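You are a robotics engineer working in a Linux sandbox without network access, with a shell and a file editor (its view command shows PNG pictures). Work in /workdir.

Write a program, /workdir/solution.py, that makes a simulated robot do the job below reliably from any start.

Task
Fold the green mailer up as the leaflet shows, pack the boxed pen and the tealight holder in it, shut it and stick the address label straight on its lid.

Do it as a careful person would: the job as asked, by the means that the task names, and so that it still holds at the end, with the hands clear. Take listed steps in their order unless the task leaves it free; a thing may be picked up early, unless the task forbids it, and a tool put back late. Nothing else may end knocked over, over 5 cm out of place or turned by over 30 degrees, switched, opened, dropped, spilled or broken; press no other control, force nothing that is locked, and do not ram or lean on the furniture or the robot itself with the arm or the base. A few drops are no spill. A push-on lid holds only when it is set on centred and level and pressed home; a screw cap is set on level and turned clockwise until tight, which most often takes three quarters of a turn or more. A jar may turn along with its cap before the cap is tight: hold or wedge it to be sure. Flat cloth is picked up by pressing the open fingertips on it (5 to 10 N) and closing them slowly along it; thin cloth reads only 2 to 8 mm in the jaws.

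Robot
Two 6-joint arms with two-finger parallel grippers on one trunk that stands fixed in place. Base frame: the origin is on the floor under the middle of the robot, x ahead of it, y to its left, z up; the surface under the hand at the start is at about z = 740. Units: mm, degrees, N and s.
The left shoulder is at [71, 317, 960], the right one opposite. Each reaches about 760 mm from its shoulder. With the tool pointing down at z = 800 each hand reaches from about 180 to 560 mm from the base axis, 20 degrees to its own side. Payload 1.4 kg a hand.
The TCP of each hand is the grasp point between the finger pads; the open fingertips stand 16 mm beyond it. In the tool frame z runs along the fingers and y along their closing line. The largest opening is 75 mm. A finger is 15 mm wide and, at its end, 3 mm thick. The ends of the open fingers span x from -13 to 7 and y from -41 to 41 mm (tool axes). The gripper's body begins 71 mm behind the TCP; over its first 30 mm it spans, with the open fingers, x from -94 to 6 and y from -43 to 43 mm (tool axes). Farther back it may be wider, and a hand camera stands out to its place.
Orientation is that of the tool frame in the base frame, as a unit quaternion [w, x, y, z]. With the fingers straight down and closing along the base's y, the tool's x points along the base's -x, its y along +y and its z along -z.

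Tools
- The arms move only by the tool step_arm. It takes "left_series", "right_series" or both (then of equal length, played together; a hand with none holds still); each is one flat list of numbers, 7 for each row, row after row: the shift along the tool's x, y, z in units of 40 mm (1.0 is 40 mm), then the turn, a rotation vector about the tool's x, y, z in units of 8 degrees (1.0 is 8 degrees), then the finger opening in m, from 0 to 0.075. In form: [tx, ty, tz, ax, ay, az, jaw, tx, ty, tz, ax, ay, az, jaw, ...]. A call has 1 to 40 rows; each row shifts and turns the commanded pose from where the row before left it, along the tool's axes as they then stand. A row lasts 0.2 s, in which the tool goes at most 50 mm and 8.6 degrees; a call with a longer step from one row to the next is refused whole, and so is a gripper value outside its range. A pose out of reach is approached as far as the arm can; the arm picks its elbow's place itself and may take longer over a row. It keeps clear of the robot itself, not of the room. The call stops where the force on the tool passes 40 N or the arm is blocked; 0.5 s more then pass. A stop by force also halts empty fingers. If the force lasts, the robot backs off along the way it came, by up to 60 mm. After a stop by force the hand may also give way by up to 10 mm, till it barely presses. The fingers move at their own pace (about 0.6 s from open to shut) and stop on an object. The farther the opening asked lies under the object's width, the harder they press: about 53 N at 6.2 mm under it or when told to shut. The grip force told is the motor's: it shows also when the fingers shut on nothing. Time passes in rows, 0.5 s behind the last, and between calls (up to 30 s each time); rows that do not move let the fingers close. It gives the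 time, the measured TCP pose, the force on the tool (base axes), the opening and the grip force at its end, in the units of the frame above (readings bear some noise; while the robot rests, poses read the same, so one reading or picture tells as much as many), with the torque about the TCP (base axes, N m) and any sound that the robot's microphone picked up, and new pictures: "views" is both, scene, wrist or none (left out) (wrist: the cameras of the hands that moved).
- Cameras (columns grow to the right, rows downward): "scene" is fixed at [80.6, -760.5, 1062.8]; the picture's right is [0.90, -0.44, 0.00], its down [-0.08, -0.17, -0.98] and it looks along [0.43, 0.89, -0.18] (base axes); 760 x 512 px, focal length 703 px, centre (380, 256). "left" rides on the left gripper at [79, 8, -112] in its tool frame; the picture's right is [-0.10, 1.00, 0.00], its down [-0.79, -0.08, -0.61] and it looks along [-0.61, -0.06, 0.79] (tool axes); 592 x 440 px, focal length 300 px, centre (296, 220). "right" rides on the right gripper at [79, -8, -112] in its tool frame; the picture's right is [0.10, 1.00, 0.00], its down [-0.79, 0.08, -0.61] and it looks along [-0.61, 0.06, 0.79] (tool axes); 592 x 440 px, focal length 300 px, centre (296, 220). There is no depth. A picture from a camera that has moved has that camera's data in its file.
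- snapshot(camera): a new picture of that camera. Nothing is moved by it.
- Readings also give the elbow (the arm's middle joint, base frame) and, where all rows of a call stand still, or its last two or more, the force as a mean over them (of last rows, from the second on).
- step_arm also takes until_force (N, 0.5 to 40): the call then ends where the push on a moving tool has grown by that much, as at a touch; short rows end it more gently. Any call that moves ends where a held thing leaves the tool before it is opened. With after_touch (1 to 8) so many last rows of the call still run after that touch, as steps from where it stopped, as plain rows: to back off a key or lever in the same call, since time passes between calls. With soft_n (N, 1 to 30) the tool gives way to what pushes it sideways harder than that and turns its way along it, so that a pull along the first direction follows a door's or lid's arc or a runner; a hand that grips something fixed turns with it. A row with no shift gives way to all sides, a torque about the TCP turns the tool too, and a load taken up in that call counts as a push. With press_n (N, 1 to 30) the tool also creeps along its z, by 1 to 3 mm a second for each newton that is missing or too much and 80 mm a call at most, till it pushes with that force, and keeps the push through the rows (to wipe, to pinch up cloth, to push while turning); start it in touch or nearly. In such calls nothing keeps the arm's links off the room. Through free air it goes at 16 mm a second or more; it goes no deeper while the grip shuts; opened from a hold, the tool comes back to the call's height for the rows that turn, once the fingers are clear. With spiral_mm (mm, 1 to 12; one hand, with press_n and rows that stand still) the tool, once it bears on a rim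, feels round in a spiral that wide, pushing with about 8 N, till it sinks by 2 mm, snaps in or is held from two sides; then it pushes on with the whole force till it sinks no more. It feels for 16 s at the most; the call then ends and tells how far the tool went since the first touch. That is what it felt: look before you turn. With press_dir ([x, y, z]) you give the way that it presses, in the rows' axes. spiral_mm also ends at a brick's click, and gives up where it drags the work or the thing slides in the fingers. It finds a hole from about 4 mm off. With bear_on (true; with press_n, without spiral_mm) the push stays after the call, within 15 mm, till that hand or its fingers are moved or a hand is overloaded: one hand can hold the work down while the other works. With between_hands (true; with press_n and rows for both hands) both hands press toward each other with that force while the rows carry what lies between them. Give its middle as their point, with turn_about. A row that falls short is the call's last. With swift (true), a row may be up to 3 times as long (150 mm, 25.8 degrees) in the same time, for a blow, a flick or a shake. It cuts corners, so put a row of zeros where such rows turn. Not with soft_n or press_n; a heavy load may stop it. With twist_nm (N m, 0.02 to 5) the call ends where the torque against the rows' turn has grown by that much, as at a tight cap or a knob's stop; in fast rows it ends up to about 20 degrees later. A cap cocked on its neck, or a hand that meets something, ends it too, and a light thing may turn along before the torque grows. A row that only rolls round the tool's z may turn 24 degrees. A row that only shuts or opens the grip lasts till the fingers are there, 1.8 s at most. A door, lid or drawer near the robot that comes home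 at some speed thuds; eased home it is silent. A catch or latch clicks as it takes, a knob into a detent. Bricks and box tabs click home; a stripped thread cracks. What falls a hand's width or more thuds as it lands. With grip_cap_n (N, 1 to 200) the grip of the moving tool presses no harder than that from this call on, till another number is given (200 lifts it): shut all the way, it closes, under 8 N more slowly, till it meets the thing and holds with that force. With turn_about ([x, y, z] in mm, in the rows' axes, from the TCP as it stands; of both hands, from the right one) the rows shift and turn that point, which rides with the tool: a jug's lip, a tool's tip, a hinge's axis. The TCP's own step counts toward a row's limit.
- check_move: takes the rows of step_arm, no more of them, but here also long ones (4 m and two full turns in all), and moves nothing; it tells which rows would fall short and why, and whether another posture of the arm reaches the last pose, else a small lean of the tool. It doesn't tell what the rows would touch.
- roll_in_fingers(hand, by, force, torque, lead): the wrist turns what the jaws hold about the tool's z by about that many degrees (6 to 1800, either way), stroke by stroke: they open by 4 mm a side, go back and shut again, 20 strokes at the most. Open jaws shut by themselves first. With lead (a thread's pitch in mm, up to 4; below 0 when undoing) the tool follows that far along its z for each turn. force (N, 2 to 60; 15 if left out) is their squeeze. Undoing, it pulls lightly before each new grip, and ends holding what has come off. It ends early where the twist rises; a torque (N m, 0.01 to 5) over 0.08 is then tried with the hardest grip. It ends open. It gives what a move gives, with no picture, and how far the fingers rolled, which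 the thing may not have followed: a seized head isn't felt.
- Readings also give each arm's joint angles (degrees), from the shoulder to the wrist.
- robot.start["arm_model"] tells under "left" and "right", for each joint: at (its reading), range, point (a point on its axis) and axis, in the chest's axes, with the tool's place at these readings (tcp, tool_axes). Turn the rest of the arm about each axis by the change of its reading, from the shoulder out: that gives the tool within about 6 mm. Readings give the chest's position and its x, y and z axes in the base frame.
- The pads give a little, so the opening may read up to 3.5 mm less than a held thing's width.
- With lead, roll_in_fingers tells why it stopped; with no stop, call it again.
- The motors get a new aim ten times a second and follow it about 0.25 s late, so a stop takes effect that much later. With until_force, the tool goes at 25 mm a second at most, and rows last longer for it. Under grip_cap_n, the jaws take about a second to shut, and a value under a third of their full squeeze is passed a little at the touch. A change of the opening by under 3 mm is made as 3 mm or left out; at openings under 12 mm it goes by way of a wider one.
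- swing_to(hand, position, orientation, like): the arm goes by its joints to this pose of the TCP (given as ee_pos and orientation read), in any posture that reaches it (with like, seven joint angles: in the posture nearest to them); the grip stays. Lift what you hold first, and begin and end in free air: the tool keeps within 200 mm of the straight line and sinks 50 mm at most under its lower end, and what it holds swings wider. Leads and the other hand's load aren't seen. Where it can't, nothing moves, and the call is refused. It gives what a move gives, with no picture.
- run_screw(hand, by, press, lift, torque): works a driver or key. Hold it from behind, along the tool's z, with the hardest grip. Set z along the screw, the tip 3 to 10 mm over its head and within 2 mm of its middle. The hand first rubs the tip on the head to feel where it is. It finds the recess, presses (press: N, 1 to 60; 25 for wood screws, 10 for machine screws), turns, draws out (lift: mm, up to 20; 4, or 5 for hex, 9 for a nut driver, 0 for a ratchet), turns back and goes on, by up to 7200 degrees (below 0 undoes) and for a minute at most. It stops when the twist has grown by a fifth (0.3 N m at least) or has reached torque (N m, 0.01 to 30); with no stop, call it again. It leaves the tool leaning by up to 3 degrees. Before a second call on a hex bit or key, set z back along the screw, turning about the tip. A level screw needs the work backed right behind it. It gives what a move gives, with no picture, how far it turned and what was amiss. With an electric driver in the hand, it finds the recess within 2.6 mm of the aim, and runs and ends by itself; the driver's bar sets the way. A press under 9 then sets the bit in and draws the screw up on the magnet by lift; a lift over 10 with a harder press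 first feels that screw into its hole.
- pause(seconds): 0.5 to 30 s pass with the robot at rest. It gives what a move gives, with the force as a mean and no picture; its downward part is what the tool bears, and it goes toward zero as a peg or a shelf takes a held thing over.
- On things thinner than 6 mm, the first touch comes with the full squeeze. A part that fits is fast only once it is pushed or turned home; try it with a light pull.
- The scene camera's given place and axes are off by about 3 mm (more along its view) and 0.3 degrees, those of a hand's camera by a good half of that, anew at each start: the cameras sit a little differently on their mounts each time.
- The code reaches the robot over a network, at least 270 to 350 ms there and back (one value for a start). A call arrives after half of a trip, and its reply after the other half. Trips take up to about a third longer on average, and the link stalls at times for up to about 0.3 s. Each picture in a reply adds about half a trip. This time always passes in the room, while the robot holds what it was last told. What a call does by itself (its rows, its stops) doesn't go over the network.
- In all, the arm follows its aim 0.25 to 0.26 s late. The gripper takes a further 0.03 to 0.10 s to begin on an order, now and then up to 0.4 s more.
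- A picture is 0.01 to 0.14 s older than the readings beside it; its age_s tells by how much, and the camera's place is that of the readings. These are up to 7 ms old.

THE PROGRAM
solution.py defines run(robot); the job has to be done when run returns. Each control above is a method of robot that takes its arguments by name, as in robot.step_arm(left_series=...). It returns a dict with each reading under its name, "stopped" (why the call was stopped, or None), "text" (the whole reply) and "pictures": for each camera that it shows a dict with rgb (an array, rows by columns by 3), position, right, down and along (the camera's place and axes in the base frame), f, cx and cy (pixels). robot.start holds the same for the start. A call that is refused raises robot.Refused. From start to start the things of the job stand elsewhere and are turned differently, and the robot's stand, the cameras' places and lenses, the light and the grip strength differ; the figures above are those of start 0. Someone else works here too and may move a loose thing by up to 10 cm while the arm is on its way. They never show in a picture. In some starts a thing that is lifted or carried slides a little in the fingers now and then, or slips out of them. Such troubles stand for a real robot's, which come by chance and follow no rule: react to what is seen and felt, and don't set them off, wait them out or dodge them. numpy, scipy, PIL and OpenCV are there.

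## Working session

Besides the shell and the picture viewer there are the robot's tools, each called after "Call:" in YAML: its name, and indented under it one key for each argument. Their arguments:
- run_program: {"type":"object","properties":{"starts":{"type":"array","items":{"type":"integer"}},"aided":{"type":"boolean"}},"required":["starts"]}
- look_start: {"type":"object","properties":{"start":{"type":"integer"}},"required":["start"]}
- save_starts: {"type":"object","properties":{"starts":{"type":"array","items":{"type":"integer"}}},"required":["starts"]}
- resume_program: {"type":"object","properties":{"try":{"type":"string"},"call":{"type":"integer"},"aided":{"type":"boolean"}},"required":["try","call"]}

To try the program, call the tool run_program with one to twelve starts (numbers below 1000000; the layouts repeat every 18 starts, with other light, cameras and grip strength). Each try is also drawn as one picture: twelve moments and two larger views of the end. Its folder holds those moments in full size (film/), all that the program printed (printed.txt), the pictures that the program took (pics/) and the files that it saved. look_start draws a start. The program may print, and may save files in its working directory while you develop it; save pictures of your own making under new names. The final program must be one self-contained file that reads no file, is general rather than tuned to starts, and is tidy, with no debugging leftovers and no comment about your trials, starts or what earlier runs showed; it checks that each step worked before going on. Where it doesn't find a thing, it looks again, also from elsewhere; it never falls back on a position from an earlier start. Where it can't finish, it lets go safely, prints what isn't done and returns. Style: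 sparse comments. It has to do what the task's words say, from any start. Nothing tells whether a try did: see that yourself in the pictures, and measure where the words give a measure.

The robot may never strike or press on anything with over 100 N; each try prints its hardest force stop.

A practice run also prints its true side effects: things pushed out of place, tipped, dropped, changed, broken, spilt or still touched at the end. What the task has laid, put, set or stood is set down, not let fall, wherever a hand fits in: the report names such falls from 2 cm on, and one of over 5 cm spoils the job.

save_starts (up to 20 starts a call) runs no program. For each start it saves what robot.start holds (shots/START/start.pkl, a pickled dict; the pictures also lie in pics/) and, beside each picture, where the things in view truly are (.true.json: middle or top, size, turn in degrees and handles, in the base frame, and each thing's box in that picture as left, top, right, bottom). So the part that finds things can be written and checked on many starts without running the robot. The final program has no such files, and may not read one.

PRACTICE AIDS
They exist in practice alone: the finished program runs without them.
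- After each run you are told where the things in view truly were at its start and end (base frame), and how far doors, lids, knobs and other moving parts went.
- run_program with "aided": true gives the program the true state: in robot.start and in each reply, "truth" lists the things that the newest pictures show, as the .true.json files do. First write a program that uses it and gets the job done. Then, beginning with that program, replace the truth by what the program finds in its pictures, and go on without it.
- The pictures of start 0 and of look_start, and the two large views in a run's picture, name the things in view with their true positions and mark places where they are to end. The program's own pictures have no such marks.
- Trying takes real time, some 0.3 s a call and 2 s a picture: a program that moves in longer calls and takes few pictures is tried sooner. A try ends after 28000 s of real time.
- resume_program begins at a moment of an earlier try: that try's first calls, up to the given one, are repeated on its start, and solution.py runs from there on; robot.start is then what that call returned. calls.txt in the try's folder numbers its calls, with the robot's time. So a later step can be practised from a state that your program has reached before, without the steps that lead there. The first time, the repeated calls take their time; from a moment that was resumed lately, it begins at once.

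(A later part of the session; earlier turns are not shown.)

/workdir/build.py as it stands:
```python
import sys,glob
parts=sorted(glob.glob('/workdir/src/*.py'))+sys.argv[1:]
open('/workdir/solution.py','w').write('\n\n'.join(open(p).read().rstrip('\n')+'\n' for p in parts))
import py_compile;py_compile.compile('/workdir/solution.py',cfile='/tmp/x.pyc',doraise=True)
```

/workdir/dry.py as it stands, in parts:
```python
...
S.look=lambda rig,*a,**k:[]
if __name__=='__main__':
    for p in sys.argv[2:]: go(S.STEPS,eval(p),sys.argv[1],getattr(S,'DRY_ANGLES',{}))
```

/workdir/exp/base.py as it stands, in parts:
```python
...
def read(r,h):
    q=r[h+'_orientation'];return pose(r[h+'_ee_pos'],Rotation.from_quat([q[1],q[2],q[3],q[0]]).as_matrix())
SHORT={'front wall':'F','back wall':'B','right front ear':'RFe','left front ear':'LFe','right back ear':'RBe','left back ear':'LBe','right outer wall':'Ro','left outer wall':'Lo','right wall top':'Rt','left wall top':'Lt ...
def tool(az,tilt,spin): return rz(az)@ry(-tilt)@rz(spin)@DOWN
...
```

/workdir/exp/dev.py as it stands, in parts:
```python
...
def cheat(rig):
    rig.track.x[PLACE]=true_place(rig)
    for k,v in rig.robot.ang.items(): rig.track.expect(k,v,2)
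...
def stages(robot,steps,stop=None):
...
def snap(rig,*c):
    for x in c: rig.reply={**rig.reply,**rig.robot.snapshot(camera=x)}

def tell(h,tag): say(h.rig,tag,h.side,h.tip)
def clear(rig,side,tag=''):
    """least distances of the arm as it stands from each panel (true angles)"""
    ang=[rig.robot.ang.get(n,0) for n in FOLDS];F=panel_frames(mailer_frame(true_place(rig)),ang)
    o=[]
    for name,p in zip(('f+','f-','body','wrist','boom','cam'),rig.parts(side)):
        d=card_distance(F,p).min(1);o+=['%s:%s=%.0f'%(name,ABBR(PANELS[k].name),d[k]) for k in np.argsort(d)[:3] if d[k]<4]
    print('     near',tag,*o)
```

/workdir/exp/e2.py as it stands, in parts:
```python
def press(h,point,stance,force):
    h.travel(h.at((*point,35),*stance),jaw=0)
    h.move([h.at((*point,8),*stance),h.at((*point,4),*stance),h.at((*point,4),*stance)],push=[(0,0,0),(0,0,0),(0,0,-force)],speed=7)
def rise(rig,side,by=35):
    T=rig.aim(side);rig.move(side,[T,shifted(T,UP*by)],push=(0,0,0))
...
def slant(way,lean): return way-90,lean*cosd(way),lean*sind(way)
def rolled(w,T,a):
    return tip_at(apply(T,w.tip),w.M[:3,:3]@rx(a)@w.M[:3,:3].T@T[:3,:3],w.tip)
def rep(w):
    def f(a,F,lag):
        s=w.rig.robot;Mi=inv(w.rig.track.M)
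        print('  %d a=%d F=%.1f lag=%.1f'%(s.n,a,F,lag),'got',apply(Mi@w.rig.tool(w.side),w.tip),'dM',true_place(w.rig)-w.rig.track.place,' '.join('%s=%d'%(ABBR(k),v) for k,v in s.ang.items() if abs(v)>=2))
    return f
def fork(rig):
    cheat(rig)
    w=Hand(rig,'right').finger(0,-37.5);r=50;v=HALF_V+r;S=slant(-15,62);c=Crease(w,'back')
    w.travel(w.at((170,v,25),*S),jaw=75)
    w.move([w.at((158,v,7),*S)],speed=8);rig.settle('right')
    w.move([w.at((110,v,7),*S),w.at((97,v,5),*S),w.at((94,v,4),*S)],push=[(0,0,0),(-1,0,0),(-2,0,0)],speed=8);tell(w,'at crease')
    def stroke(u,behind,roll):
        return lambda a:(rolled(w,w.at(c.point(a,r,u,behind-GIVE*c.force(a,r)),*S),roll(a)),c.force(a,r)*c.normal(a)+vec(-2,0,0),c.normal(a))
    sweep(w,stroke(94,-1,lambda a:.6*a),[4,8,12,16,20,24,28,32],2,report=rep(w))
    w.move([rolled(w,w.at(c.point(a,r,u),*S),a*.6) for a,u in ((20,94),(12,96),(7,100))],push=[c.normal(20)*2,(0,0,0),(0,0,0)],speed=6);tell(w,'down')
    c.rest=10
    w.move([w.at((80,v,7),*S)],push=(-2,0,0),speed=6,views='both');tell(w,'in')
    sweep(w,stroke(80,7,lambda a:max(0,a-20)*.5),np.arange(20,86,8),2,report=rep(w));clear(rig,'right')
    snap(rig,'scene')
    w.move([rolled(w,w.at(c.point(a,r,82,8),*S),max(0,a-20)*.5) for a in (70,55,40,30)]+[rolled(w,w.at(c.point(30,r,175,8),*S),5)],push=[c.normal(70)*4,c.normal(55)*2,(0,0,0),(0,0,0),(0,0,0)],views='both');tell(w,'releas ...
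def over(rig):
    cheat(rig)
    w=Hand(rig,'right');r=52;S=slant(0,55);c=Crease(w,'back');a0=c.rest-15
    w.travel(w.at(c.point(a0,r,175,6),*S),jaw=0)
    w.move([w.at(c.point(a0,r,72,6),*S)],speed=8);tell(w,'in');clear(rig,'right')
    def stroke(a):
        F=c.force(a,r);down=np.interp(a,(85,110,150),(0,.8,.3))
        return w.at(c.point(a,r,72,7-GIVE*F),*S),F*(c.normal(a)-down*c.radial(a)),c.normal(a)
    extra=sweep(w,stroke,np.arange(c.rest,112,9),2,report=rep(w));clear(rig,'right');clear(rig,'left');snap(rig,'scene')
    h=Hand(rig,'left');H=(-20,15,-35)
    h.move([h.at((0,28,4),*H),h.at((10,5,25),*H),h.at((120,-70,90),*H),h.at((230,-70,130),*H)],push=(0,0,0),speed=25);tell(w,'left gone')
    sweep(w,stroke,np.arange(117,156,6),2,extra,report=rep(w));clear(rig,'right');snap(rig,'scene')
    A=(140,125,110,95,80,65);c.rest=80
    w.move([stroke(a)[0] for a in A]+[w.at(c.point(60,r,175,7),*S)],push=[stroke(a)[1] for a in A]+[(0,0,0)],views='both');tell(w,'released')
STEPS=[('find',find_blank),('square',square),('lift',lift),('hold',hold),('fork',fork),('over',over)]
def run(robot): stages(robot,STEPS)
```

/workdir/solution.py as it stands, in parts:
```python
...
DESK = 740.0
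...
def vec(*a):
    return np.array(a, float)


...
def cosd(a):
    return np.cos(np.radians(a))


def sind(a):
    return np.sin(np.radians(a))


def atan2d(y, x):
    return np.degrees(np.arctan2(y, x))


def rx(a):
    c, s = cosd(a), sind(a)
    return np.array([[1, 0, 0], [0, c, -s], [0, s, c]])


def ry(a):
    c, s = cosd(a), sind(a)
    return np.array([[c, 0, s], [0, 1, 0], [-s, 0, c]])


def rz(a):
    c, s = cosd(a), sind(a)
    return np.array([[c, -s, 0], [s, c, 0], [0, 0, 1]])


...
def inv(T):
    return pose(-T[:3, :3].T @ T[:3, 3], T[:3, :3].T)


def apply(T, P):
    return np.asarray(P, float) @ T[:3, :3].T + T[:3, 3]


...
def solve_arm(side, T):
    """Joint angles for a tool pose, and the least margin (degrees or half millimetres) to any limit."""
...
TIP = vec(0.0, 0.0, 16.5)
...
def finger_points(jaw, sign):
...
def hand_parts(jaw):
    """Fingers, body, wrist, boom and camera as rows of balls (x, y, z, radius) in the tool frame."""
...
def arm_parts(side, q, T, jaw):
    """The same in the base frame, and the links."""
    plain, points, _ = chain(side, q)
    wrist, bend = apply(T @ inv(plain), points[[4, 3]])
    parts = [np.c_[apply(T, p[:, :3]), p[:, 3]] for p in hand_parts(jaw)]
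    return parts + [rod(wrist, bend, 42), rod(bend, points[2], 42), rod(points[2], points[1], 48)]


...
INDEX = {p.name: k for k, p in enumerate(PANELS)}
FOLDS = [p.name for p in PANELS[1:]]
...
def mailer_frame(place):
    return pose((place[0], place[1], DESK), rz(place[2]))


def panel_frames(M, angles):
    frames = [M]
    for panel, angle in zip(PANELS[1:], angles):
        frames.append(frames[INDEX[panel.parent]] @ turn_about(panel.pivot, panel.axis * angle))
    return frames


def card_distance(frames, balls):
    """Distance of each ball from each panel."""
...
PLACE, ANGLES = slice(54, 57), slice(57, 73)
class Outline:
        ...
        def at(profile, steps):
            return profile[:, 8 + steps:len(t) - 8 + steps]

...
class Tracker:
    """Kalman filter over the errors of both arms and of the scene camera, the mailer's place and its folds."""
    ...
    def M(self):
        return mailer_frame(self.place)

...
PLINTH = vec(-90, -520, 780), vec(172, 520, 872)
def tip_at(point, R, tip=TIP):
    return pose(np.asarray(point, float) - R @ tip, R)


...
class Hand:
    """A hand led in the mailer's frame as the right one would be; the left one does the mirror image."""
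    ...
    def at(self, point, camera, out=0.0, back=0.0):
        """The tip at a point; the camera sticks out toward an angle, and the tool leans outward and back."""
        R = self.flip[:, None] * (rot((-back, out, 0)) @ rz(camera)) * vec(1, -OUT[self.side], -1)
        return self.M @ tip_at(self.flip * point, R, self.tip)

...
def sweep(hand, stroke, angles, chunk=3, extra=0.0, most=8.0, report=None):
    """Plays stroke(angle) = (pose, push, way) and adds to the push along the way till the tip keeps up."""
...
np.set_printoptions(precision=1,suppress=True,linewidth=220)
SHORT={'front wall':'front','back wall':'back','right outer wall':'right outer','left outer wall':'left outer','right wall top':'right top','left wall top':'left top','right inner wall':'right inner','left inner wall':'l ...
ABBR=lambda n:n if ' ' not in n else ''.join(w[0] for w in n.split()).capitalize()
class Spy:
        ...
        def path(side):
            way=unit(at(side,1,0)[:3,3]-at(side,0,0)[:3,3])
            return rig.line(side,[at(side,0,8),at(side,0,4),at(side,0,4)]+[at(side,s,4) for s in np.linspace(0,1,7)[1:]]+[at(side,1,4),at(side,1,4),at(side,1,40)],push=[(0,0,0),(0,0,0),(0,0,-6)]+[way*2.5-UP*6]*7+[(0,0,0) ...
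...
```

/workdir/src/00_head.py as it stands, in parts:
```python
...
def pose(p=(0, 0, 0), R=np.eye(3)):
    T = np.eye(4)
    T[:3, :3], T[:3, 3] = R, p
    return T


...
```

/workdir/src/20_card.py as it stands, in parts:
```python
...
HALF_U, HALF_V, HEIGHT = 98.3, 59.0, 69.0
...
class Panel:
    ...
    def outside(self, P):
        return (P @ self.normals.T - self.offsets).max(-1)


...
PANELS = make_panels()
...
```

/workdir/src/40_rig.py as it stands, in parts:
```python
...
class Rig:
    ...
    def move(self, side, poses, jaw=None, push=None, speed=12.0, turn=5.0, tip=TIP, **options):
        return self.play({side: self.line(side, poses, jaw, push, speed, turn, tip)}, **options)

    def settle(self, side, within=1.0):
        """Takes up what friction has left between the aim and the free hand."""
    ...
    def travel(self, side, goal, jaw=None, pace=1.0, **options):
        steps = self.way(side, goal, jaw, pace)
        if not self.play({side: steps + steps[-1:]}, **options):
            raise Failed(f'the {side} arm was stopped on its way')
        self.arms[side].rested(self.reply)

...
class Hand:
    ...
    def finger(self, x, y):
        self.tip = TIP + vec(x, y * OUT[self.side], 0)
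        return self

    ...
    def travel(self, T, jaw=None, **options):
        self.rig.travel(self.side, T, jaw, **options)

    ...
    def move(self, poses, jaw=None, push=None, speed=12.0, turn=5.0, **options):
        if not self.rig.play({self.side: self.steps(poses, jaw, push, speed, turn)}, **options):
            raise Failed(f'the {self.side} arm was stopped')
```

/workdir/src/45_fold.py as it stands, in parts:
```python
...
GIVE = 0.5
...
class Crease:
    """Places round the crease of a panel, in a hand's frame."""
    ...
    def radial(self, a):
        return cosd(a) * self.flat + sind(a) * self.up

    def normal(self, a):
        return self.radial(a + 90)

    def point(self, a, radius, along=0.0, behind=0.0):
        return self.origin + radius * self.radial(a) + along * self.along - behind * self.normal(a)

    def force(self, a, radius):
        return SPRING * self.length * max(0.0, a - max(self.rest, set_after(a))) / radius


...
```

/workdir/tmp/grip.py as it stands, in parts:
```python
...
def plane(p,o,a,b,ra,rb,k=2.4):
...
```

View /workdir/runs/034_start3/film.png

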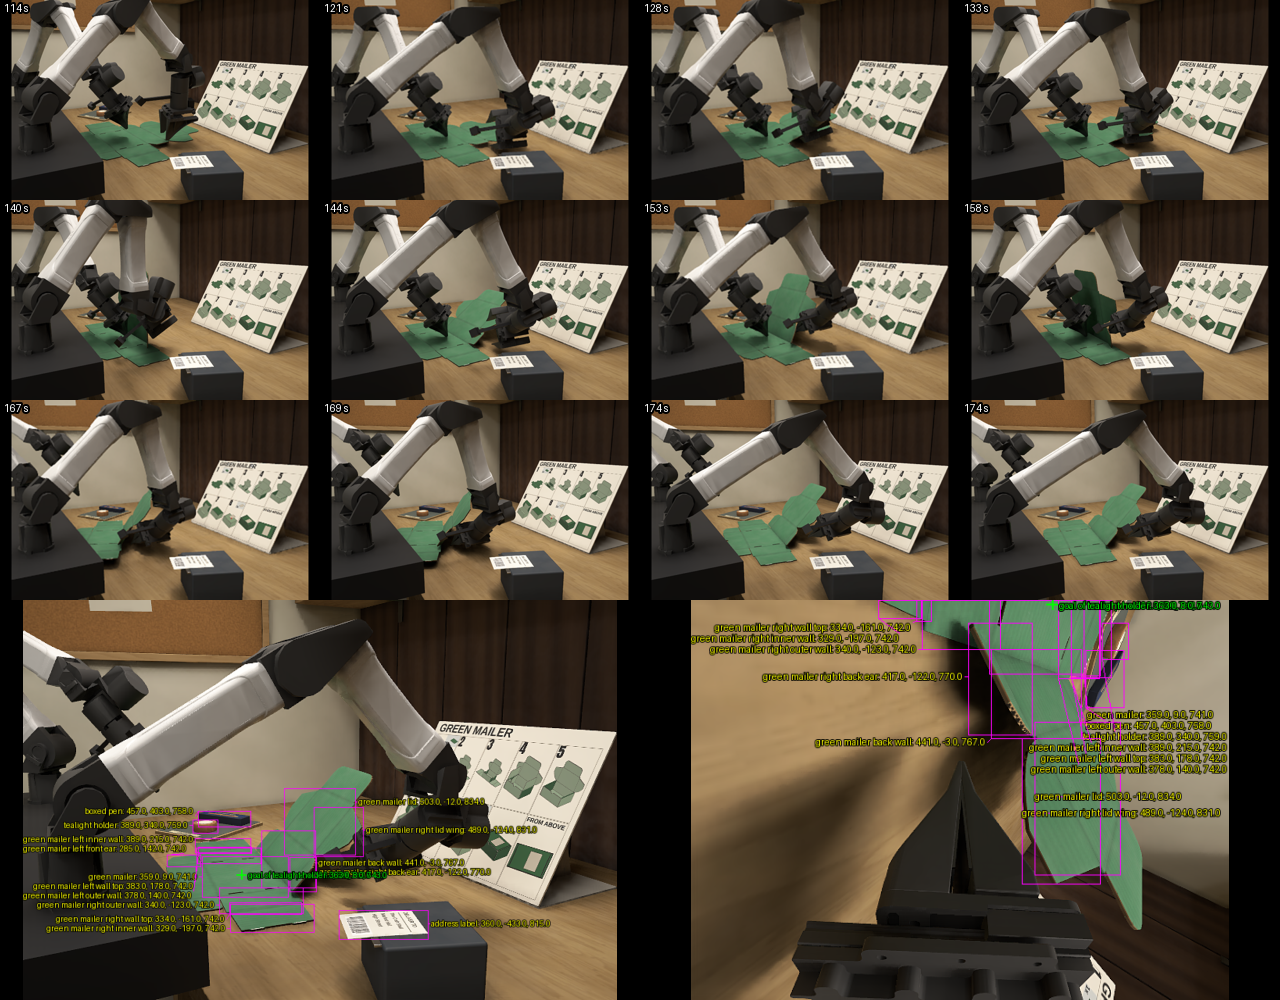

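```bash
cd /workdir
cat > tmp/s1.py <<'E'
import sys;sys.path.insert(0,'/workdir')
from solution import *
import itertools
def frames(**k): return panel_frames(np.eye(4),[k.get(n.replace(' ','_'),0) for n in FOLDS])
def Rof(way,lean,spin):
    # tool leaning toward azimuth way; spin 0 = camera up, -90 = camera to the front
    return rz(way)@ry(lean)@rz(180-spin)@np.diag([1.,-1,-1])
def check(R,tip,jaw,a,u,r,behind=3,M=mailer_frame((349,-9,-86))):
    p=vec(u,59+r*cosd(a)+behind*sind(a),1.3+r*sind(a)-behind*cosd(a));T=tip_at(p,R,tip)
    B=np.vstack(hand_parts(jaw));B=np.c_[apply(T,B[:,:3]),B[:,3]]
    D=card_distance(frames(back=a),B);far=np.linalg.norm(B[:,:3]-p,axis=1)>22
    wing=D[[INDEX[n] for n in('right wing','lid','tuck')]].min();desk=(B[:,2]-B[:,3]).min()-3
    # ear deflection: largest angle of outer finger points within the ear's reach
    F=apply(inv(frames(back=a)[INDEX['back']]),B[:,:3]);du=F[:,0]-94.8;ok=(du>3)&(np.hypot(du,F[:,2])<55)&(F[:,1]>64)&(F[:,1]<126)
    n=len(finger_points(jaw,1));own=np.zeros(len(B),bool)
    if jaw<10: own[:2*n]=True
    elif tip[1]>0: own[:n]=True
    else: own[n:2*n]=True
    e=atan2d(F[:,2]+1,du);ear=e[ok&own].max(initial=-90);other=e[ok&~own].min(initial=180)
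    return wing,desk,ear,other,solve_arm('right',M@T)[1]
res=[]
for way,lean,spin,jaw in itertools.product((-25,-15,-5,5,15),(45,50,55,60,65),(-90,-60,-45,-30,-15,0,15,30),(0,40,75)):
    R=Rof(way,lean,spin);s=np.sign(R[1,1]+1e-9) if abs(spin)<70 else -np.sign(R[2,1]);tip=TIP+vec(0,s*jaw/2,0)
    o=np.array([check(R,tip,jaw,a,80,52) for a in (40,55,70,90,110,130,150)])
    res.append((min(o[:,0].min(),o[:,1].min(),(42-o[:,2].max()),o[:,4].min()-5,(o[:,3]-np.maximum(o[:,2],15)).min()),way,lean,spin,jaw,o))
res.sort(key=lambda x:-x[0])
for x in res[:12]: print('%.0f'%x[0],x[1:5],'wing',x[5][:,0].round().astype(int),'desk',x[5][:,1].round().astype(int),'ear',x[5][:,2].round().astype(int),'ik',x[5][:,4].min().round())
print(Rof(0,55,-90).round(2),Rof(0,55,0).round(2))
E
python3 tmp/s1.py
```

```text
-3 (5, 45, -15, 75) wing [ 1 -1 -1 -1  2  9  0] desk [ 1 10 17 22 19 11 -2] ear [ 45  -8 -16 -18 -20 -16 -11] ik 43.0
-5 (15, 55, 30, 40) wing [-1  1  2  0 -2 -1 -1] desk [-3  7 14 18 16  8 -5] ear [45 26  6 18 26 30 31] ik 18.0
-5 (15, 55, 30, 75) wing [-1  1  2  0 -2 -1 -1] desk [-3  7 14 18 16  8 -5] ear [45 26  6 18 26 30 31] ik 17.0
-5 (15, 55, 0, 75) wing [ 0  0 -1  5 10 12 -1] desk [-3  7 14 18 16  8 -5] ear [ 35   5 -16 -20 -14  -6  14] ik 35.0
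-8 (15, 55, 15, 75) wing [ 1  2  1  4  6  0 -1] desk [-5  5 11 16 14  5 -8] ear [39 15 -7 -6  0 15 25] ik 34.0
-8 (5, 55, 15, 75) wing [ 3  0  1  5  2 -1 -1] desk [-5  5 11 16 14  5 -8] ear [50 39 20 15 27 34 37] ik 16.0
-8 (15, 45, 15, 75) wing [ 0 -1 -8 -5 -5 -1 -1] desk [14 24 31 35 33 25 12] ear [43  9 -4 -6 -6 -4  0] ik 26.0
-9 (15, 45, 30, 75) wing [ 1  1 -8 -6 -9 -1 -1] desk [17 27 34 38 36 27 14] ear [47 20 14 17 16 14  8] ik 9.0
-9 (15, 45, 0, 75) wing [ 0 -1 -9 -2  2  4 -1] desk [17 26 33 37 35 27 14] ear [ -2 -11 -17 -20 -19 -15  -9] ik 41.0
-9 (15, 45, 15, 40) wing [ 0 -8 -9 -4 -4 -1 -1] desk [14 24 31 35 33 25 12] ear [43  9 -4 -6 -6 -4  0] ik 26.0
-10 (15, 50, 0, 75) wing [-1 -1 -2  4  8  8 -1] desk [ 7 17 23 28 26 17  4] ear [ 52  23 -16 -20 -16 -10  -1] ik 39.0
-10 (15, 45, -15, 75) wing [ -1  -1 -10   2   7  11   1] desk [ 1 10 17 22 19 11 -2] ear [-11 -24 -29 -31 -32 -27 -17] ik 39.0
[[-0.  -0.6 -0.8]
 [-1.   0.   0. ]
 [ 0.   0.8 -0.6]] [[-0.6  0.  -0.8]
 [ 0.   1.   0. ]
 [ 0.8 -0.  -0.6]]
```

```bash
cd /workdir && python3 - <<'E'
s=open('tmp/s1.py').read()
s=s[:s.index('res=[]')]+'''
for way,lean,spin in itertools.product((-20,-10,0),(68,75,80),(-90,-100)):
    R=Rof(way,lean,spin)
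    o=np.array([check(R,TIP,0,a,80,52) for a in (30,40,55,70,90,110,130,150)])
    ik=[min(check(R,TIP,0,a,80,52,M=mailer_frame((349,-9,y)))[4] for a in (30,90,150)) for y in (-75,-90,-105,-120)]
    print((way,lean,spin),'wing',o[:,0].round().astype(int),'desk',o[:,1].round().astype(int),'ear',o[:,2].round().astype(int),'ik',np.round(ik))
'''
open('tmp/s2.py','w').write(s)
E
python3 tmp/s2.py
```

```text
(-20, 68, -90) wing [ 2  0  3  4  0 -3  3  5] desk [12 20 29 36 41 38 30 17] ear [76 76 75 73 72 70 63 43] ik [ 23.  30.  -3. -30.]
(-20, 68, -100) wing [ 3  0  0  0  0 -8  1  5] desk [13 21 31 38 42 40 32 18] ear [76 76 76 74 68 65 58 41] ik [ 23.  31.  -1. -28.]
(-20, 75, -90) wing [4 5 8 8 7 2 1 5] desk [-1  7 17 24 28 26 18  4] ear [69 70 70 71 72 71 67 56] ik [ 17.  12. -20. -46.]
(-20, 75, -100) wing [4 1 3 6 6 1 0 4] desk [ 0  8 18 25 29 27 19  6] ear [71 70 70 69 68 67 63 54] ik [ 17.  13. -19. -45.]
(-20, 80, -90) wing [6 7 9 9 9 7 2 5] desk [-10  -2   8  15  19  17   9  -5] ear [71 74 76 76 76 73 70 63] ik [ 13.  -2. -31. -54.]
(-20, 80, -100) wing [4 3 7 8 8 7 1 4] desk [-9 -1  9 16 20 18 10 -3] ear [68 71 74 75 75 73 67 61] ik [ 13.  -1. -30. -54.]
(-10, 68, -90) wing [-1 -1  0  1 -1  0  4  7] desk [12 20 29 36 41 38 30 17] ear [73 72 72 71 66 55 41 18] ik [ 20.  24.  15. -18.]
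(-10, 68, -100) wing [ 0 -1  0  1 -2 -1  4  7] desk [13 21 31 38 42 40 32 18] ear [68 69 69 68 64 53 37 19] ik [ 20.  25.  16. -16.]
(-10, 75, -90) wing [-1  1  6  7  7  3  4  7] desk [-1  7 17 24 28 26 18  4] ear [77 77 77 75 70 54 48 35] ik [ 13.  19.  -3. -35.]
(-10, 75, -100) wing [-1 -1  2  5  6  4  4  6] desk [ 0  8 18 25 29 27 19  6] ear [76 77 77 75 71 59 46 35] ik [ 13.  19.  -2. -33.]
(-10, 80, -90) wing [ 3  6  8  9 10  6  5  7] desk [-10  -2   8  15  19  17   9  -5] ear [72 73 72 71 65 57 54 45] ik [  8.  15. -17. -45.]
(-10, 80, -100) wing [-1  1  6  8  9  8  5  6] desk [-9 -1  9 16 20 18 10 -3] ear [71 72 72 71 67 57 51 45] ik [  8.  15. -16. -44.]
(0, 68, -90) wing [-1 -2 -2 -2  0  4  6  9] desk [12 20 29 36 41 38 30 17] ear [63 62 60 56 46 29 17  1] ik [ 6. 21. 25. -2.]
(0, 68, -100) wing [-1 -2 -5 -4 -3  4  6  8] desk [13 21 31 38 42 40 32 18] ear [76 76 75 72 62 25 14  2] ik [ 7. 21. 26. -0.]
(0, 75, -90) wing [-1 -1  3  6  7  6  6  9] desk [-1  7 17 24 28 26 18  4] ear [70 69 68 63 50 34 28 18] ik [ -1.  14.  19. -20.]
(0, 75, -100) wing [-1 -1  0  5  6  7  6  8] desk [ 0  8 18 25 29 27 19  6] ear [68 68 67 63 53 29 26 19] ik [  0.  14.  19. -18.]
(0, 80, -90) wing [0 3 7 9 9 7 7 9] desk [-10  -2   8  15  19  17   9  -5] ear [63 63 61 57 45 37 35 29] ik [ -9.   9.   3. -31.]
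(0, 80, -100) wing [-1 -1  4  8 10  8  7  8] desk [-9 -1  9 16 20 18 10 -3] ear [61 62 61 58 48 33 33 30] ik [ -9.   9.   3. -31.]
```

```bash
cd /workdir && cat > tmp/s3.py <<'E'
import sys;sys.path.insert(0,'/workdir')
from solution import *
import itertools
def frames(M,**k): return panel_frames(M,[k.get(n.replace(' ','_'),0) for n in FOLDS])
class Rr: pass
for place in ((349,-9,-86),(310,0,-90),(400,0,-90)):
  rig=Rr();rig.track=Tracker();rig.track.x[PLACE]=place;M=rig.track.M;h=Hand(rig,'left');res=[]
  FF={a:frames(M,back=a,lid=3) for a in range(100,161,3)}
  for u,v,cam,out,back in itertools.product((-60,-30),(-50,-80,-115),(-60,-30,0,30),(15,30,45),(0,-15,-30)):
    T=h.at((u,v,4),cam,out,back);q,m=solve_arm('left',T)
    if m<12: continue
    B=np.vstack(arm_parts('left',q,T,0)[:-1]);P,rad=B[:,:3],B[:,3]
    pl=(np.linalg.norm(np.maximum(np.abs(P-(PLINTH[0]+PLINTH[1])/2)-(PLINTH[1]-PLINTH[0])/2,0),axis=1)-rad).min()
    low=(P[:,2]-rad-DESK)[np.linalg.norm(P-apply(T,TIP),axis=1)>30].min()
    if pl<12 or low<12: continue
    top=0
    for a,F in FF.items():
        if card_distance(F,B)[[INDEX[n] for n in ('lid','tuck','left wing','right wing','back','left back ear')]].min()<6: break
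        top=a
    res.append((top,u,v,cam,out,back,round(m),round(pl),round(low)))
  res.sort(reverse=True);print(place)
  for v in (-50,-80,-115): print('  ',[r for r in res if r[2]==v][:4])
E
python3 tmp/s3.py
```

```text
(349, -9, -86)
   [(124, -30, -50, 30, 45, -15, 33, 13, 16), (124, -60, -50, 30, 45, -15, 40, 15, 16), (118, -30, -50, 30, 30, -15, 46, 16, 23), (118, -30, -50, 0, 45, -15, 36, 36, 17)]
   [(124, -60, -80, 0, 45, -15, 39, 13, 17), (121, -30, -80, 0, 30, -15, 46, 21, 23), (121, -30, -80, 0, 15, -15, 63, 22, 27), (121, -60, -80, 0, 30, -15, 53, 23, 23)]
   [(121, -60, -115, 0, 45, 0, 41, 12, 20), (118, -30, -115, 0, 15, 0, 67, 14, 30), (118, -60, -115, 0, 30, 0, 56, 14, 26), (118, -60, -115, 0, 15, 0, 63, 16, 30)]
(310, 0, -90)
   [(106, -30, -50, 0, 45, 0, 37, 39, 20), (106, -60, -50, 0, 45, 0, 43, 39, 20), (103, -30, -50, 0, 30, 0, 50, 39, 26), (103, -30, -50, 0, 15, 0, 66, 39, 30)]
   []
   []
(400, 0, -90)
   [(130, -30, -50, 30, 30, -30, 42, 25, 19), (130, -60, -50, 30, 30, -30, 49, 25, 19), (127, -30, -50, 0, 30, -30, 45, 47, 19), (127, -30, -50, 0, 15, -30, 60, 50, 23)]
   [(133, -30, -80, 0, 30, -30, 41, 20, 19), (133, -30, -80, 0, 15, -30, 56, 23, 23), (133, -60, -80, 0, 30, -30, 48, 20, 19), (133, -60, -80, 0, 15, -30, 64, 23, 23)]
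   [(130, -30, -115, 0, 45, -15, 32, 28, 17), (130, -30, -115, 0, 30, -15, 44, 33, 23), (130, -30, -115, 0, 15, -15, 60, 35, 27), (130, -60, -115, 0, 45, -15, 38, 29, 17)]
```

```bash
cd /workdir && python3 - <<'E'
s=open('/workdir/exp/e2.py').read()
a=s.index("def fork(rig)");
s=s[:a]+"""def fork(rig):
    cheat(rig)
    w=Hand(rig,'right').finger(0,-37.5);r=50;v=HALF_V+r;S=slant(-15,62);c=Crease(w,'back')
    w.travel(w.at((170,v,25),*S),jaw=75)
    w.move([w.at((158,v,7),*S)],speed=8);rig.settle('right')
    w.move([w.at((110,v,7),*S),w.at((97,v,5),*S),w.at((94,v,4),*S)],push=[(0,0,0),(-1,0,0),(-2,0,0)],speed=8);tell(w,'at crease')
    roll=lambda a:min(a*.6,30)
    def stroke(a):
        F=c.force(a,r)
        return rolled(w,w.at(c.point(a,r,94,a/15-1-GIVE*F),*S),roll(a)),1.4*F*c.normal(a)+vec(-2,0,0),c.normal(a)
    sweep(w,stroke,np.arange(5,71,6),2,report=rep(w));clear(rig,'right')
    snap(rig,'scene');c.rest=30
    w.move([stroke(a)[0] for a in (55,45,35)]+[rolled(w,w.at(c.point(26,r,u,6),*S),15) for u in (100,175)],push=[stroke(a)[1] for a in (55,45,35)]+[(0,0,0)]*2,views='both');tell(w,'released')
def hold2(rig):
    rise(rig,'left');h=Hand(rig,'left');press(h,(-55,-50),(0,40,-15),20);tell(h,'hold')
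def over(rig):
    cheat(rig)
    w=Hand(rig,'right');r=49;c=Crease(w,'back');a0=c.rest-4
    def at(a,u,behind):
        p=c.point(a,r,u,behind);return w.at(p,*slant(np.interp(a,(100,140),(-15,-5)),min(74,56+.56*p[2])))
    w.travel(at(a0,175,6),jaw=0)
    w.move([at(a0,100,6),at(a0,85,6)],push=[(-1,0,0),(-2,0,0)],speed=8);tell(w,'in');clear(rig,'right')
    def stroke(a):
        F=c.force(a,r);down=np.interp(a,(40,90,115,150),(.4,.4,1.,.3))
        return at(a,85,7-GIVE*F)@pose((0,0,0)),F*(1.3*c.normal(a)-down*c.radial(a)),c.normal(a)
    extra=sweep(w,stroke,np.linspace(c.rest+8,120,12),2,report=rep(w));clear(rig,'right');clear(rig,'left');snap(rig,'scene')
    h=Hand(rig,'left');H=(0,40,-15)
    h.move([h.at((-55,-50,4),*H),h.at((-45,-55,15),*H),h.at((100,-65,40),*H),h.at((200,-65,90),*H)],push=(0,0,0),speed=25);tell(w,'left gone')
    sweep(w,stroke,np.arange(126,157,6),2,extra,report=rep(w));clear(rig,'right');snap(rig,'scene')
    A=(140,125,110,95,80,65);c.rest=80
    w.move([stroke(a)[0] for a in A]+[at(60,175,7)],push=[stroke(a)[1] for a in A]+[(0,0,0)],views='both');tell(w,'released')
STEPS=[('find',find_blank),('square',square),('lift',lift),('hold',hold),('fork',fork),('hold2',hold2),('over',over)]
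DRY_ANGLES={'back':30}
def run(robot): stages(robot,STEPS)
"""
open('/workdir/exp/e2.py','w').write(s)
E
python3 build.py exp/dev.py exp/e2.py && python3 dry.py hold2 349,-9,-86
```

```text
(349, -9, -86) hold2 19 (8s); over 11 (29s)
```

Call:
resume_program:
  try: "031_start3"
  call: 33
  aided: true

```text
start 3: the program ran to its end; ended at 158 s after 24 calls; force stops 1, the hardest at 40 N; side effects: ml box right back ear is still touched; picture: runs/035_start3/film.png
truly, at the start (base frame, mm): green mailer middle [384.0, -3.0, 741.0], turned -75.0 degrees; boxed pen middle [456.0, 402.0, 758.0], turned -58.0 degrees; green mailer inside top [387.0, -2.0, 743.0], turned -75.0 degrees; tealight holder middle [388.0, 339.0, 759.0], turned -60.0 degrees; address label middle [360.0, -433.0, 815.0], turned -111.0 degrees; green mailer right front ear middle [326.0, -144.0, 741.0], turned to -0.0 degrees (shut 90.0, open 0.0); green mailer front wall middle [294.0, -27.0, 741.0], turned to 0.0 degrees (shut 90.0, open 0.0); green mailer right outer wall middle [418.0, -131.0, 741.0], turned to -0.0 degrees (shut 90.0, open 0.0); green mailer left inner wall middle [330.0, 198.0, 741.0], turned to 0.0 degrees (shut 90.0, open 0.0); green mailer left wall top middle [339.0, 162.0, 741.0], turned to 0.0 degrees (shut 90.0, open 0.0); green mailer right wall top middle [428.0, -168.0, 741.0], turned to 0.0 degrees (shut 90.0, open 0.0); green mailer left outer wall middle [349.0, 126.0, 741.0], turned to -0.0 degrees (shut 90.0, open 0.0); green mailer right inner wall middle [437.0, -204.0, 741.0], turned to 0.0 degrees (shut 90.0, open 0.0); green mailer left back ear middle [441.0, 138.0, 741.0], turned to 0.0 degrees (shut 90.0, open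 0.0); green mailer left front ear middle [263.0, 91.0, 741.0], turned to -0.0 degrees (shut 90.0, open 0.0); green mailer right back ear middle [504.0, -96.0, 741.0], turned to 0.0 degrees (shut 90.0, open 0.0)
truly, at the end (base frame, mm): green mailer middle [312.0, 4.0, 741.0], turned -97.0 degrees; boxed pen middle [456.0, 402.0, 758.0], turned -58.0 degrees; green mailer inside top [316.0, 4.0, 743.0], turned -97.0 degrees; tealight holder middle [388.0, 339.0, 759.0], turned -60.0 degrees; address label middle [360.0, -433.0, 815.0], turned -111.0 degrees; green mailer right back ear middle [369.0, -124.0, 773.0], turned to 23.2 degrees (shut 90.0, open 0.0); green mailer right outer wall middle [295.0, -128.0, 742.0], turned to 0.0 degrees (shut 90.0, open 0.0); green mailer right lid wing middle [441.0, -126.0, 835.0], turned to 0.0 degrees (shut 90.0, open 0.0); green mailer right wall top middle [290.0, -165.0, 742.0], turned to 0.3 degrees (shut 90.0, open 0.0); green mailer back wall middle [393.0, -6.0, 767.0], turned to 47.7 degrees (shut 90.0, open 0.0); green mailer right front ear middle [205.0, -105.0, 742.0], turned to 0.1 degrees (shut 90.0, open 0.0); green mailer front wall middle [219.0, 16.0, 742.0], turned to 0.9 degrees (shut 90.0, open 0.0); green mailer right inner wall middle [285.0, -202.0, 742.0], turned to -0.0 degrees (shut 90.0, open 0.0); green mailer lid middle [455.0, -14.0, 835.0], turned to -0.9 degrees (shut 90.0, open 0.0); green mailer left outer wall middle [328.0, 136.0, 742.0], turned to 0.1 degrees (shut 90.0, open 0.0); green mailer left back ear middle [408.0, 114.0, 766.0], turned to 0.0 degrees (shut 90.0, open 0.0)
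truly, parts that move: green mailer right front ear turns from 90 (shut) to 0 (open) degrees: -0 at the start, -0 to 0.1 on the way, 0.1 at the end; green mailer front wall turns from 90 (shut) to 0 (open) degrees: 0 at the start, 0 to 0.9 on the way, 0.9 at the end; green mailer right outer wall turns from 90 (shut) to 0 (open) degrees: -0 at the start, -0 to 0.1 on the way, 0 at the end; green mailer left inner wall turns from 90 (shut) to 0 (open) degrees: 0 at the start, 0 to 0 on the way, 0 at the end; green mailer left wall top turns from 90 (shut) to 0 (open) degrees: 0 at the start, 0 to 0.2 on the way, 0.2 at the end; green mailer right wall top turns from 90 (shut) to 0 (open) degrees: 0 at the start, 0 to 0.3 on the way, 0.3 at the end; green mailer left outer wall turns from 90 (shut) to 0 (open) degrees: -0 at the start, -0 to 0.1 on the way, 0.1 at the end; green mailer right inner wall turns from 90 (shut) to 0 (open) degrees: 0 at the start, 0 to 0 on the way, -0 at the end
t [ 99.1 109.6   3.7] F [5.3 1.  1.6] gap 74.7 dM [0. 0. 0.] Rbe=27
  37 a=11 F=3.5 lag=3.1 got [ 96.9 109.7   9.5] dM [0. 0. 0.] Rbe=29 back=5
  38 a=23 F=6.6 lag=5.0 got [ 96.4 108.2  18.5] dM [0. 0. 0.] Rbe=32 back=14
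  39 a=35 F=9.4 lag=6.2 got [ 96.1 104.4  27.1] dM [0. 0. 0.] Rbe=33 back=24
  40 a=47 F=12.4 lag=4.1 got [95.7 97.  37.5] dM [0. 0. 0.] Rbe=34 back=39
  41 a=59 F=15.0 lag=2.8 got [95.3 87.7 45. ] dM [0. 0. 0.] Rbe=34 back=53
  42 a=65 F=16.5 lag=1.4 got [95.  81.6 47.9] dM [0. 0. 0.] Rbe=34 back=61
     near  f-:Rbe=-1 f-:back=1
   ! 43  taken
44 released aim [175.  106.6  17.8] got [175.5 106.5  17.3] F [-1.6 -2.8  0.3] gap 75.1 dM [0. 0. 0.] Rbe=16 back=24
== fork done: call 44 t 135
47 hold aim [ 55. -50.   4.] got [ 51.  -51.    2.4] F [-9.8 -6.8 27.4] gap 0.0 dM [0. 0. 0.] Rbe=16 back=24
== hold2 done: call 47 t 143
49 in aim [ 85.  107.1  12.6] got [ 86.9 108.2  11.5] F [ 4.3  3.5 -2.5] gap 0.0 dM [0. 0. 0.] Rbe=47 back=22
     near  f+:back=-1 f+:Rbe=-1 f+:Rw=3 f-:Rbe=0 f-:back=2
  50 a=40 F=4.8 lag=2.8 got [ 86.  100.4  25.8] dM [1. 0. 0.] Rbe=38 back=40
  51 a=56 F=10.2 lag=1.5 got [85.2 88.6 36.8] dM [1. 0. 0.] Rbe=31 back=59
  52 a=72 F=12.5 lag=-6.4 got [84.7 67.6 40.4] dM [1. 0. 0.] Rbe=21 back=90
  53 a=88 F=12.8 lag=-10.5 got [84.3 51.7 39.8] dM [-8.  1. -2.] Rbe=21 back=95
  54 a=104 F=12.1 lag=-3.6 got [84.9 47.4 37.6] dM [-9.  1. -2.] Rbe=21 back=96
  55 a=120 F=13.2 lag=2.2 got [87.7 45.1 30.6] dM [-10.   1.  -2.] Rbe=21 back=96
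     near  f+:Rbe=-1 f+:back=2 f-:Rbe=-1 f-:back=2
     near  f+:base=-1 f-:base=0
   ! 56  taken
   ! 57 stopped in row 5 (right hand): the force on the tool passed its limit at 40 N (the readings are from after the stop); the commanded pose is now the measured one stops so far: 1, the hardest at 40 N stopped in row 5 (right hand): the force on the tool passed its limit at 40 N (the readings are from after the stop); the commanded pose is now the measured one
Traceback (most recent call last):
  File "solution.py", line 973, in stages
    f(rig)
    ~^^^^^
  File "solution.py", line 1072, in over
    h.move([h.at((-55,-50,4),*H),h.at((-45,-55,15),*H),h.at((100,-65,40),*H),h.at((200,-65,90),*H)],push=(0,0,0),speed=25);tell(w,'left gone')
    ~~~~~~^^^^^^^^^^^^^^^^^^^^^^^^^^^^^^^^^^^^^^^^^^^^^^^^^^^^^^^^^^^^^^^^^^^^^^^^^^^^^^^^^^^^^^^^^^^^^^^^^^^^^^^^^^^^^^^^
  File "solution.py", line 814, in move
    raise Failed(f'the {self.side} arm was stopped')
<run_path>.Failed: the left arm was stopped
```

```bash
cd /workdir
cat > tmp/s4.py <<'E'
import sys;sys.path.insert(0,'/workdir')
from solution import *
import itertools
def frames(**k): return panel_frames(np.eye(4),[k.get(n.replace(' ','_'),0) for n in FOLDS])
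def Rwall(a,beta,eps,tau):
    # a=0 frame: u, r=+v, inner=+z. tool z points toward the tip.
    R=rx(a)@ry(beta)@rz(eps)@rx(tau)
    return R@np.array([[0,0,-1],[1,0,0],[0,-1,0.]])
HP={g:hand_parts(g) for g in (10,20,35,55,75)}
def check(a,beta,eps,tau,g,u=88,r=55,place=(349,-9,-86)):
    R=Rwall(a,beta,eps,tau);tip=TIP+vec(0,g/2,0);behind=1.3+6*abs(sind(tau))
    p=vec(u,59+r*cosd(a)+behind*sind(a),1.3+r*sind(a)-behind*cosd(a));T=tip_at(p,R,tip)
    parts=[np.c_[apply(T,B[:,:3]),B[:,3]] for B in HP[g]];B=np.vstack(parts);F=frames(back=a)
    D=card_distance(F,B)
    wing=D[[INDEX[n] for n in('right wing','lid','tuck')]].min();desk=(B[:,2]-B[:,3]).min()-3
    lim=[]
    for k,s in ((0,1),(1,-1)):
        Q=apply(inv(F[INDEX['back']]),parts[k][:,:3]);du=Q[:,0]-94.8;ok=(du>12)&(np.hypot(du,Q[:,2])<57)&(Q[:,1]>62)&(Q[:,1]<128)
        e=atan2d(Q[:,2]-1.3+s*1.3,du)[ok];lim.append(e.max(initial=-60) if s>0 else e.min(initial=90))
    q,m=solve_arm('right',mailer_frame(place)@T)
    return wing,desk,lim[0],lim[1],m,q
if __name__=='__main__':
  for a in (40,45,60,75,90,110,130,155):
    res=[]
    for beta,eps,tau,g in itertools.product(range(-35,46,10),range(5,46,10),range(-30,61,15),(75,35) if a<70 else (10,20)):
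        w,d,lo,hi,m,q=check(a,beta,eps,tau,g)
        if hi<lo+4 or (a>=88 and (hi>-3 or hi<-35)) or lo>40: continue
        res.append((min(w,d,m-8),(beta,eps,tau,g),np.round([w,d,lo,hi,m]).astype(int),q.round().astype(int)))
    res.sort(key=lambda x:-x[0]);print(a)
    for x in res[:4]: print('   ',*x[1:])
E
time python3 tmp/s4.py
```

```text
40
    (-35, 25, 60, 75) [ 4  7 24 69 25] [  7  49 108  20  48 -93]
    (-15, 35, 15, 35) [ 2  3 12 40 15] [   6   65   74   68   53 -103]
    (-15, 35, 15, 75) [ 2  3 12 90 15] [   6   60   81   65   53 -103]
    (-35, 25, 45, 75) [ 4  9 28 90  9] [   8   46  112   18   48 -109]
45
    (-35, 25, 60, 75) [ 4  3 24 69 25] [  7  47 113  12  48 -93]
    (-15, 35, 15, 75) [ 2  6 12 90 15] [   6   57   88   57   53 -103]
    (-15, 35, 15, 35) [ 2  6 12 40 15] [   6   61   81   60   53 -103]
    (-15, 45, 45, 75) [  1   6 -18  90  14] [  6  68  67  74  44 -68]
60
    (5, 35, -15, 75) [ 5 10  5 90 14] [  5  61  80  74  56 -98]
    (5, 35, -15, 35) [ 5 10  5 40 12] [  5  66  73  76  55 -98]
    (-15, 35, 15, 75) [ 2 15 12 90 14] [   6   47  106   34   53 -104]
    (-15, 35, 15, 35) [ 2 15 12 40 15] [   6   50  100   37   53 -103]
75
    (5, 35, -15, 20) [ 5 15  5 20 20] [  5  56  91  54  55 -98]
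    (15, 35, 0, 20) [  4   7 -17   2  12] [  5  69  68  76  53 -67]
    (15, 45, 15, 20) [  3  26 -29 -11  13] [  7  67  65  75  45 -58]
    (15, 35, -15, 20) [ 3 10 -6  9 13] [  5  67  72  75  53 -82]
90
    (15, 35, 30, 20) [  5  13 -35 -25  31] [  6  61  80  57  53 -39]
    (25, 35, 15, 10) [  4  17 -38 -34  14] [  7  69  65  74  50 -40]
    (25, 35, 15, 20) [  4  14 -38 -21  14] [  7  68  66  74  49 -40]
    (15, 35, 15, 20) [  4  14 -27 -13  33] [  6  59  84  55  53 -53]
110
    (35, 25, 15, 20) [  6  12 -45 -35  18] [  8  66  70  70  50 -22]
    (35, 25, 0, 10) [  5  13 -39 -31  19] [  8  65  73  69  50 -36]
    (35, 25, 0, 20) [  5  11 -39 -21  20] [  7  64  75  68  50 -36]
    (25, 25, 15, 20) [  5   6 -34 -24  32] [  6  60  85  54  56 -31]
130
    (45, 15, -15, 20) [  7  11 -38 -29  24] [  9  61  80  64  45 -35]
    (35, 15, 15, 20) [  7   9 -42 -35  32] [  8  60  84  56  54 -11]
    (45, 15, 0, 20) [  7  11 -50 -32  23] [ 10  62  77  65  46 -22]
    (35, 15, 0, 10) [  6   6 -39 -31  33] [  8  60  86  55  54 -26]
155
    (45, 15, -15, 20) [  7   9 -38 -29  45] [ 10  44 111  24  43 -37]
    (45, 15, 0, 20) [  7   7 -50 -32  45] [ 11  44 109  24  43 -23]
    (35, 15, 0, 10) [  6  12 -39 -31  36] [  8  46 114  15  52 -27]
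    (45, 5, 0, 20) [  7   6 -50 -32  42] [ 10  54  94  44  46 -14]
real	0m5.896s
user	0m5.780s
sys	0m0.095s
```

```bash
cd /workdir && cat > tmp/s5.py <<'E'
import sys;sys.path.insert(0,'/workdir');sys.path.insert(0,'/workdir/tmp')
from s4 import *
def check2(a,beta,eps,tau,g,u=94,r=50,place=(349,-9,-86)):
    R=Rwall(a,beta,eps,tau+180);tip=TIP+vec(0,-g/2,0);behind=1.3+6*abs(sind(tau))
    p=vec(u,59+r*cosd(a)+behind*sind(a),1.3+r*sind(a)-behind*cosd(a));T=tip_at(p,R,tip)
    parts=[np.c_[apply(T,B[:,:3]),B[:,3]] for B in HP[g]];B=np.vstack(parts);F=frames(back=a)
    D=card_distance(F,np.vstack(parts[2:]))
    body=D[[INDEX[n] for n in('right wing','lid','tuck')]].min();desk=(B[:,2]-B[:,3]).min()-3
    lim=[]
    for name,hinge in (('right back ear',94.8),('right wing',87)):
      pan=PANELS[INDEX[name]]
      for k,s in ((1,1),(0,-1)):
        Q=apply(inv(F[INDEX['back']]),parts[k][:,:3]);du=Q[:,0]-hinge;rad=np.hypot(du,Q[:,2])
        ok=(du>12)&(pan.outside(np.c_[hinge+rad,Q[:,1],0*rad])<3)
        e=atan2d(Q[:,2]-1.3+s*1.3,du)[ok];lim.append(e.max(initial=-60) if s>0 else e.min(initial=90))
    q,m=solve_arm('right',mailer_frame(place)@T)
    return body,desk,lim,m,q
for a in (45,60,75,90,110,130,155):
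    res=[]
    for beta,eps,tau,g in itertools.product(range(-25,46,10),range(-15,36,5),range(-60,16,15),(75,55,35,20)):
        w,d,(lo,hi,wlo,whi),m,q=check2(a,beta,eps,tau,g)
        if hi<lo+4 or (a>=88 and (hi>-3 or hi<-35)) or lo>40 or whi<wlo+4 or whi<-25: continue
        res.append((min(w,d,m-8),(beta,eps,tau,g),np.round([w,d,lo,hi,wlo,whi,m]).astype(int),q.round().astype(int)))
    res.sort(key=lambda x:-x[0]);print(a)
    for x in res[:4]: print('   ',*x[1:])
E
time python3 tmp/s5.py
```

```text
45
    (-25, 25, 15, 75) [25 26 26 90 54 90 33] [12 43 99 29 55 43]
    (-25, 20, 15, 75) [29 26 26 90 49 90 31] [ 11  40 106  18  57  38]
    (-25, 30, 15, 75) [21 27 25 90 63 90 36] [13 45 92 40 52 47]
    (-25, 20, 15, 55) [21 26 26 90 49 90 31] [ 11  42 104  19  57  39]
60
    (-25, 20, 15, 75) [29 25 26 90 49 90 33] [ 12  32 125  -7  55  37]
    (-25, 25, 15, 75) [25 35 26 90 54 90 36] [ 13  32 119   4  52  42]
    (-25, 30, 15, 75) [21 35 25 90 63 90 39] [ 14  33 114  14  49  46]
    (-25, 20, 15, 55) [21 23 26 90 49 90 33] [ 12  34 122  -6  55  39]
75
    (-25, 25, 15, 75) [25 23 26 90 54 90 38] [ 15  27 137 -22  49  42]
    (-25, 30, 15, 75) [21 37 25 90 63 90 42] [ 16  26 133 -12  46  46]
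    (-25, 10, -30, 75) [ 19  25  27  90 -60  50  29] [  9  37 136 -50  59 -15]
    (-25, 10, -30, 55) [ 19  18  27  90 -60  26  28] [  8  39 134 -50  60 -14]
90
    (35, 25, 0, 20) [  1  10 -36  -9 -20 -14 -24] [ 10  69  56 100  53 142]
    (25, 15, 0, 20) [ 14 -18 -25  -3 -17  -6 -29] [  7  71  62 102  64 147]
    (35, 20, 0, 20) [  8  -4 -36 -13 -22 -15 -31] [  9  75  49 110  55 149]
    (25, 20, 15, 20) [  5  -6 -25 -10   4  10 -36] [  7  64  72  90  61 154]
110
    (35, 25, 0, 20) [  1  35 -36  -9 -20 -14 -21] [ 11  47  93  63  51 139]
    (25, 15, 0, 20) [ 14  -1 -25  -3 -17  -6 -27] [  7  52  93  68  63 145]
    (35, 20, 0, 20) [  8  22 -36 -13 -22 -15 -28] [ 10  52  87  72  54 146]
    (25, 0, -30, 20) [ 40 -35 -25 -11 -60 -22 -30] [  6  77  58 113  67 148]
130
    (35, 25, 0, 20) [  1  22 -36  -9 -20 -14 -18] [ 13  32 121  28  49 136]
    (35, 20, 0, 20) [  8  22 -36 -13 -22 -15 -25] [ 11  36 115  37  52 143]
    (25, 15, 0, 20) [ 14  14 -25  -3 -17  -6 -25] [  8  40 117  34  62 143]
    (25, -5, -45, 20) [ 51 -34 -25 -19 -60 -21 -24] [  7  69  73  98  67 142]
155
    (35, 25, 0, 20) [  1   3 -36  -9 -20 -14 -15] [ 15  29 148 -22  44 133]
    (25, -15, 15, 20) [ 56  -7 -16 -10 -60  90 -18] [   4   69   88   81   61 -136]
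    (25, -5, -45, 20) [ 51 -29 -25 -19 -60 -21 -22] [  7  51 103  57  66 140]
    (35, 20, 0, 20) [  8   3 -36 -13 -22 -15 -22] [ 13  30 142 -11  48 140]
real	0m11.975s
user	0m12.078s
sys	0m0.044s
```

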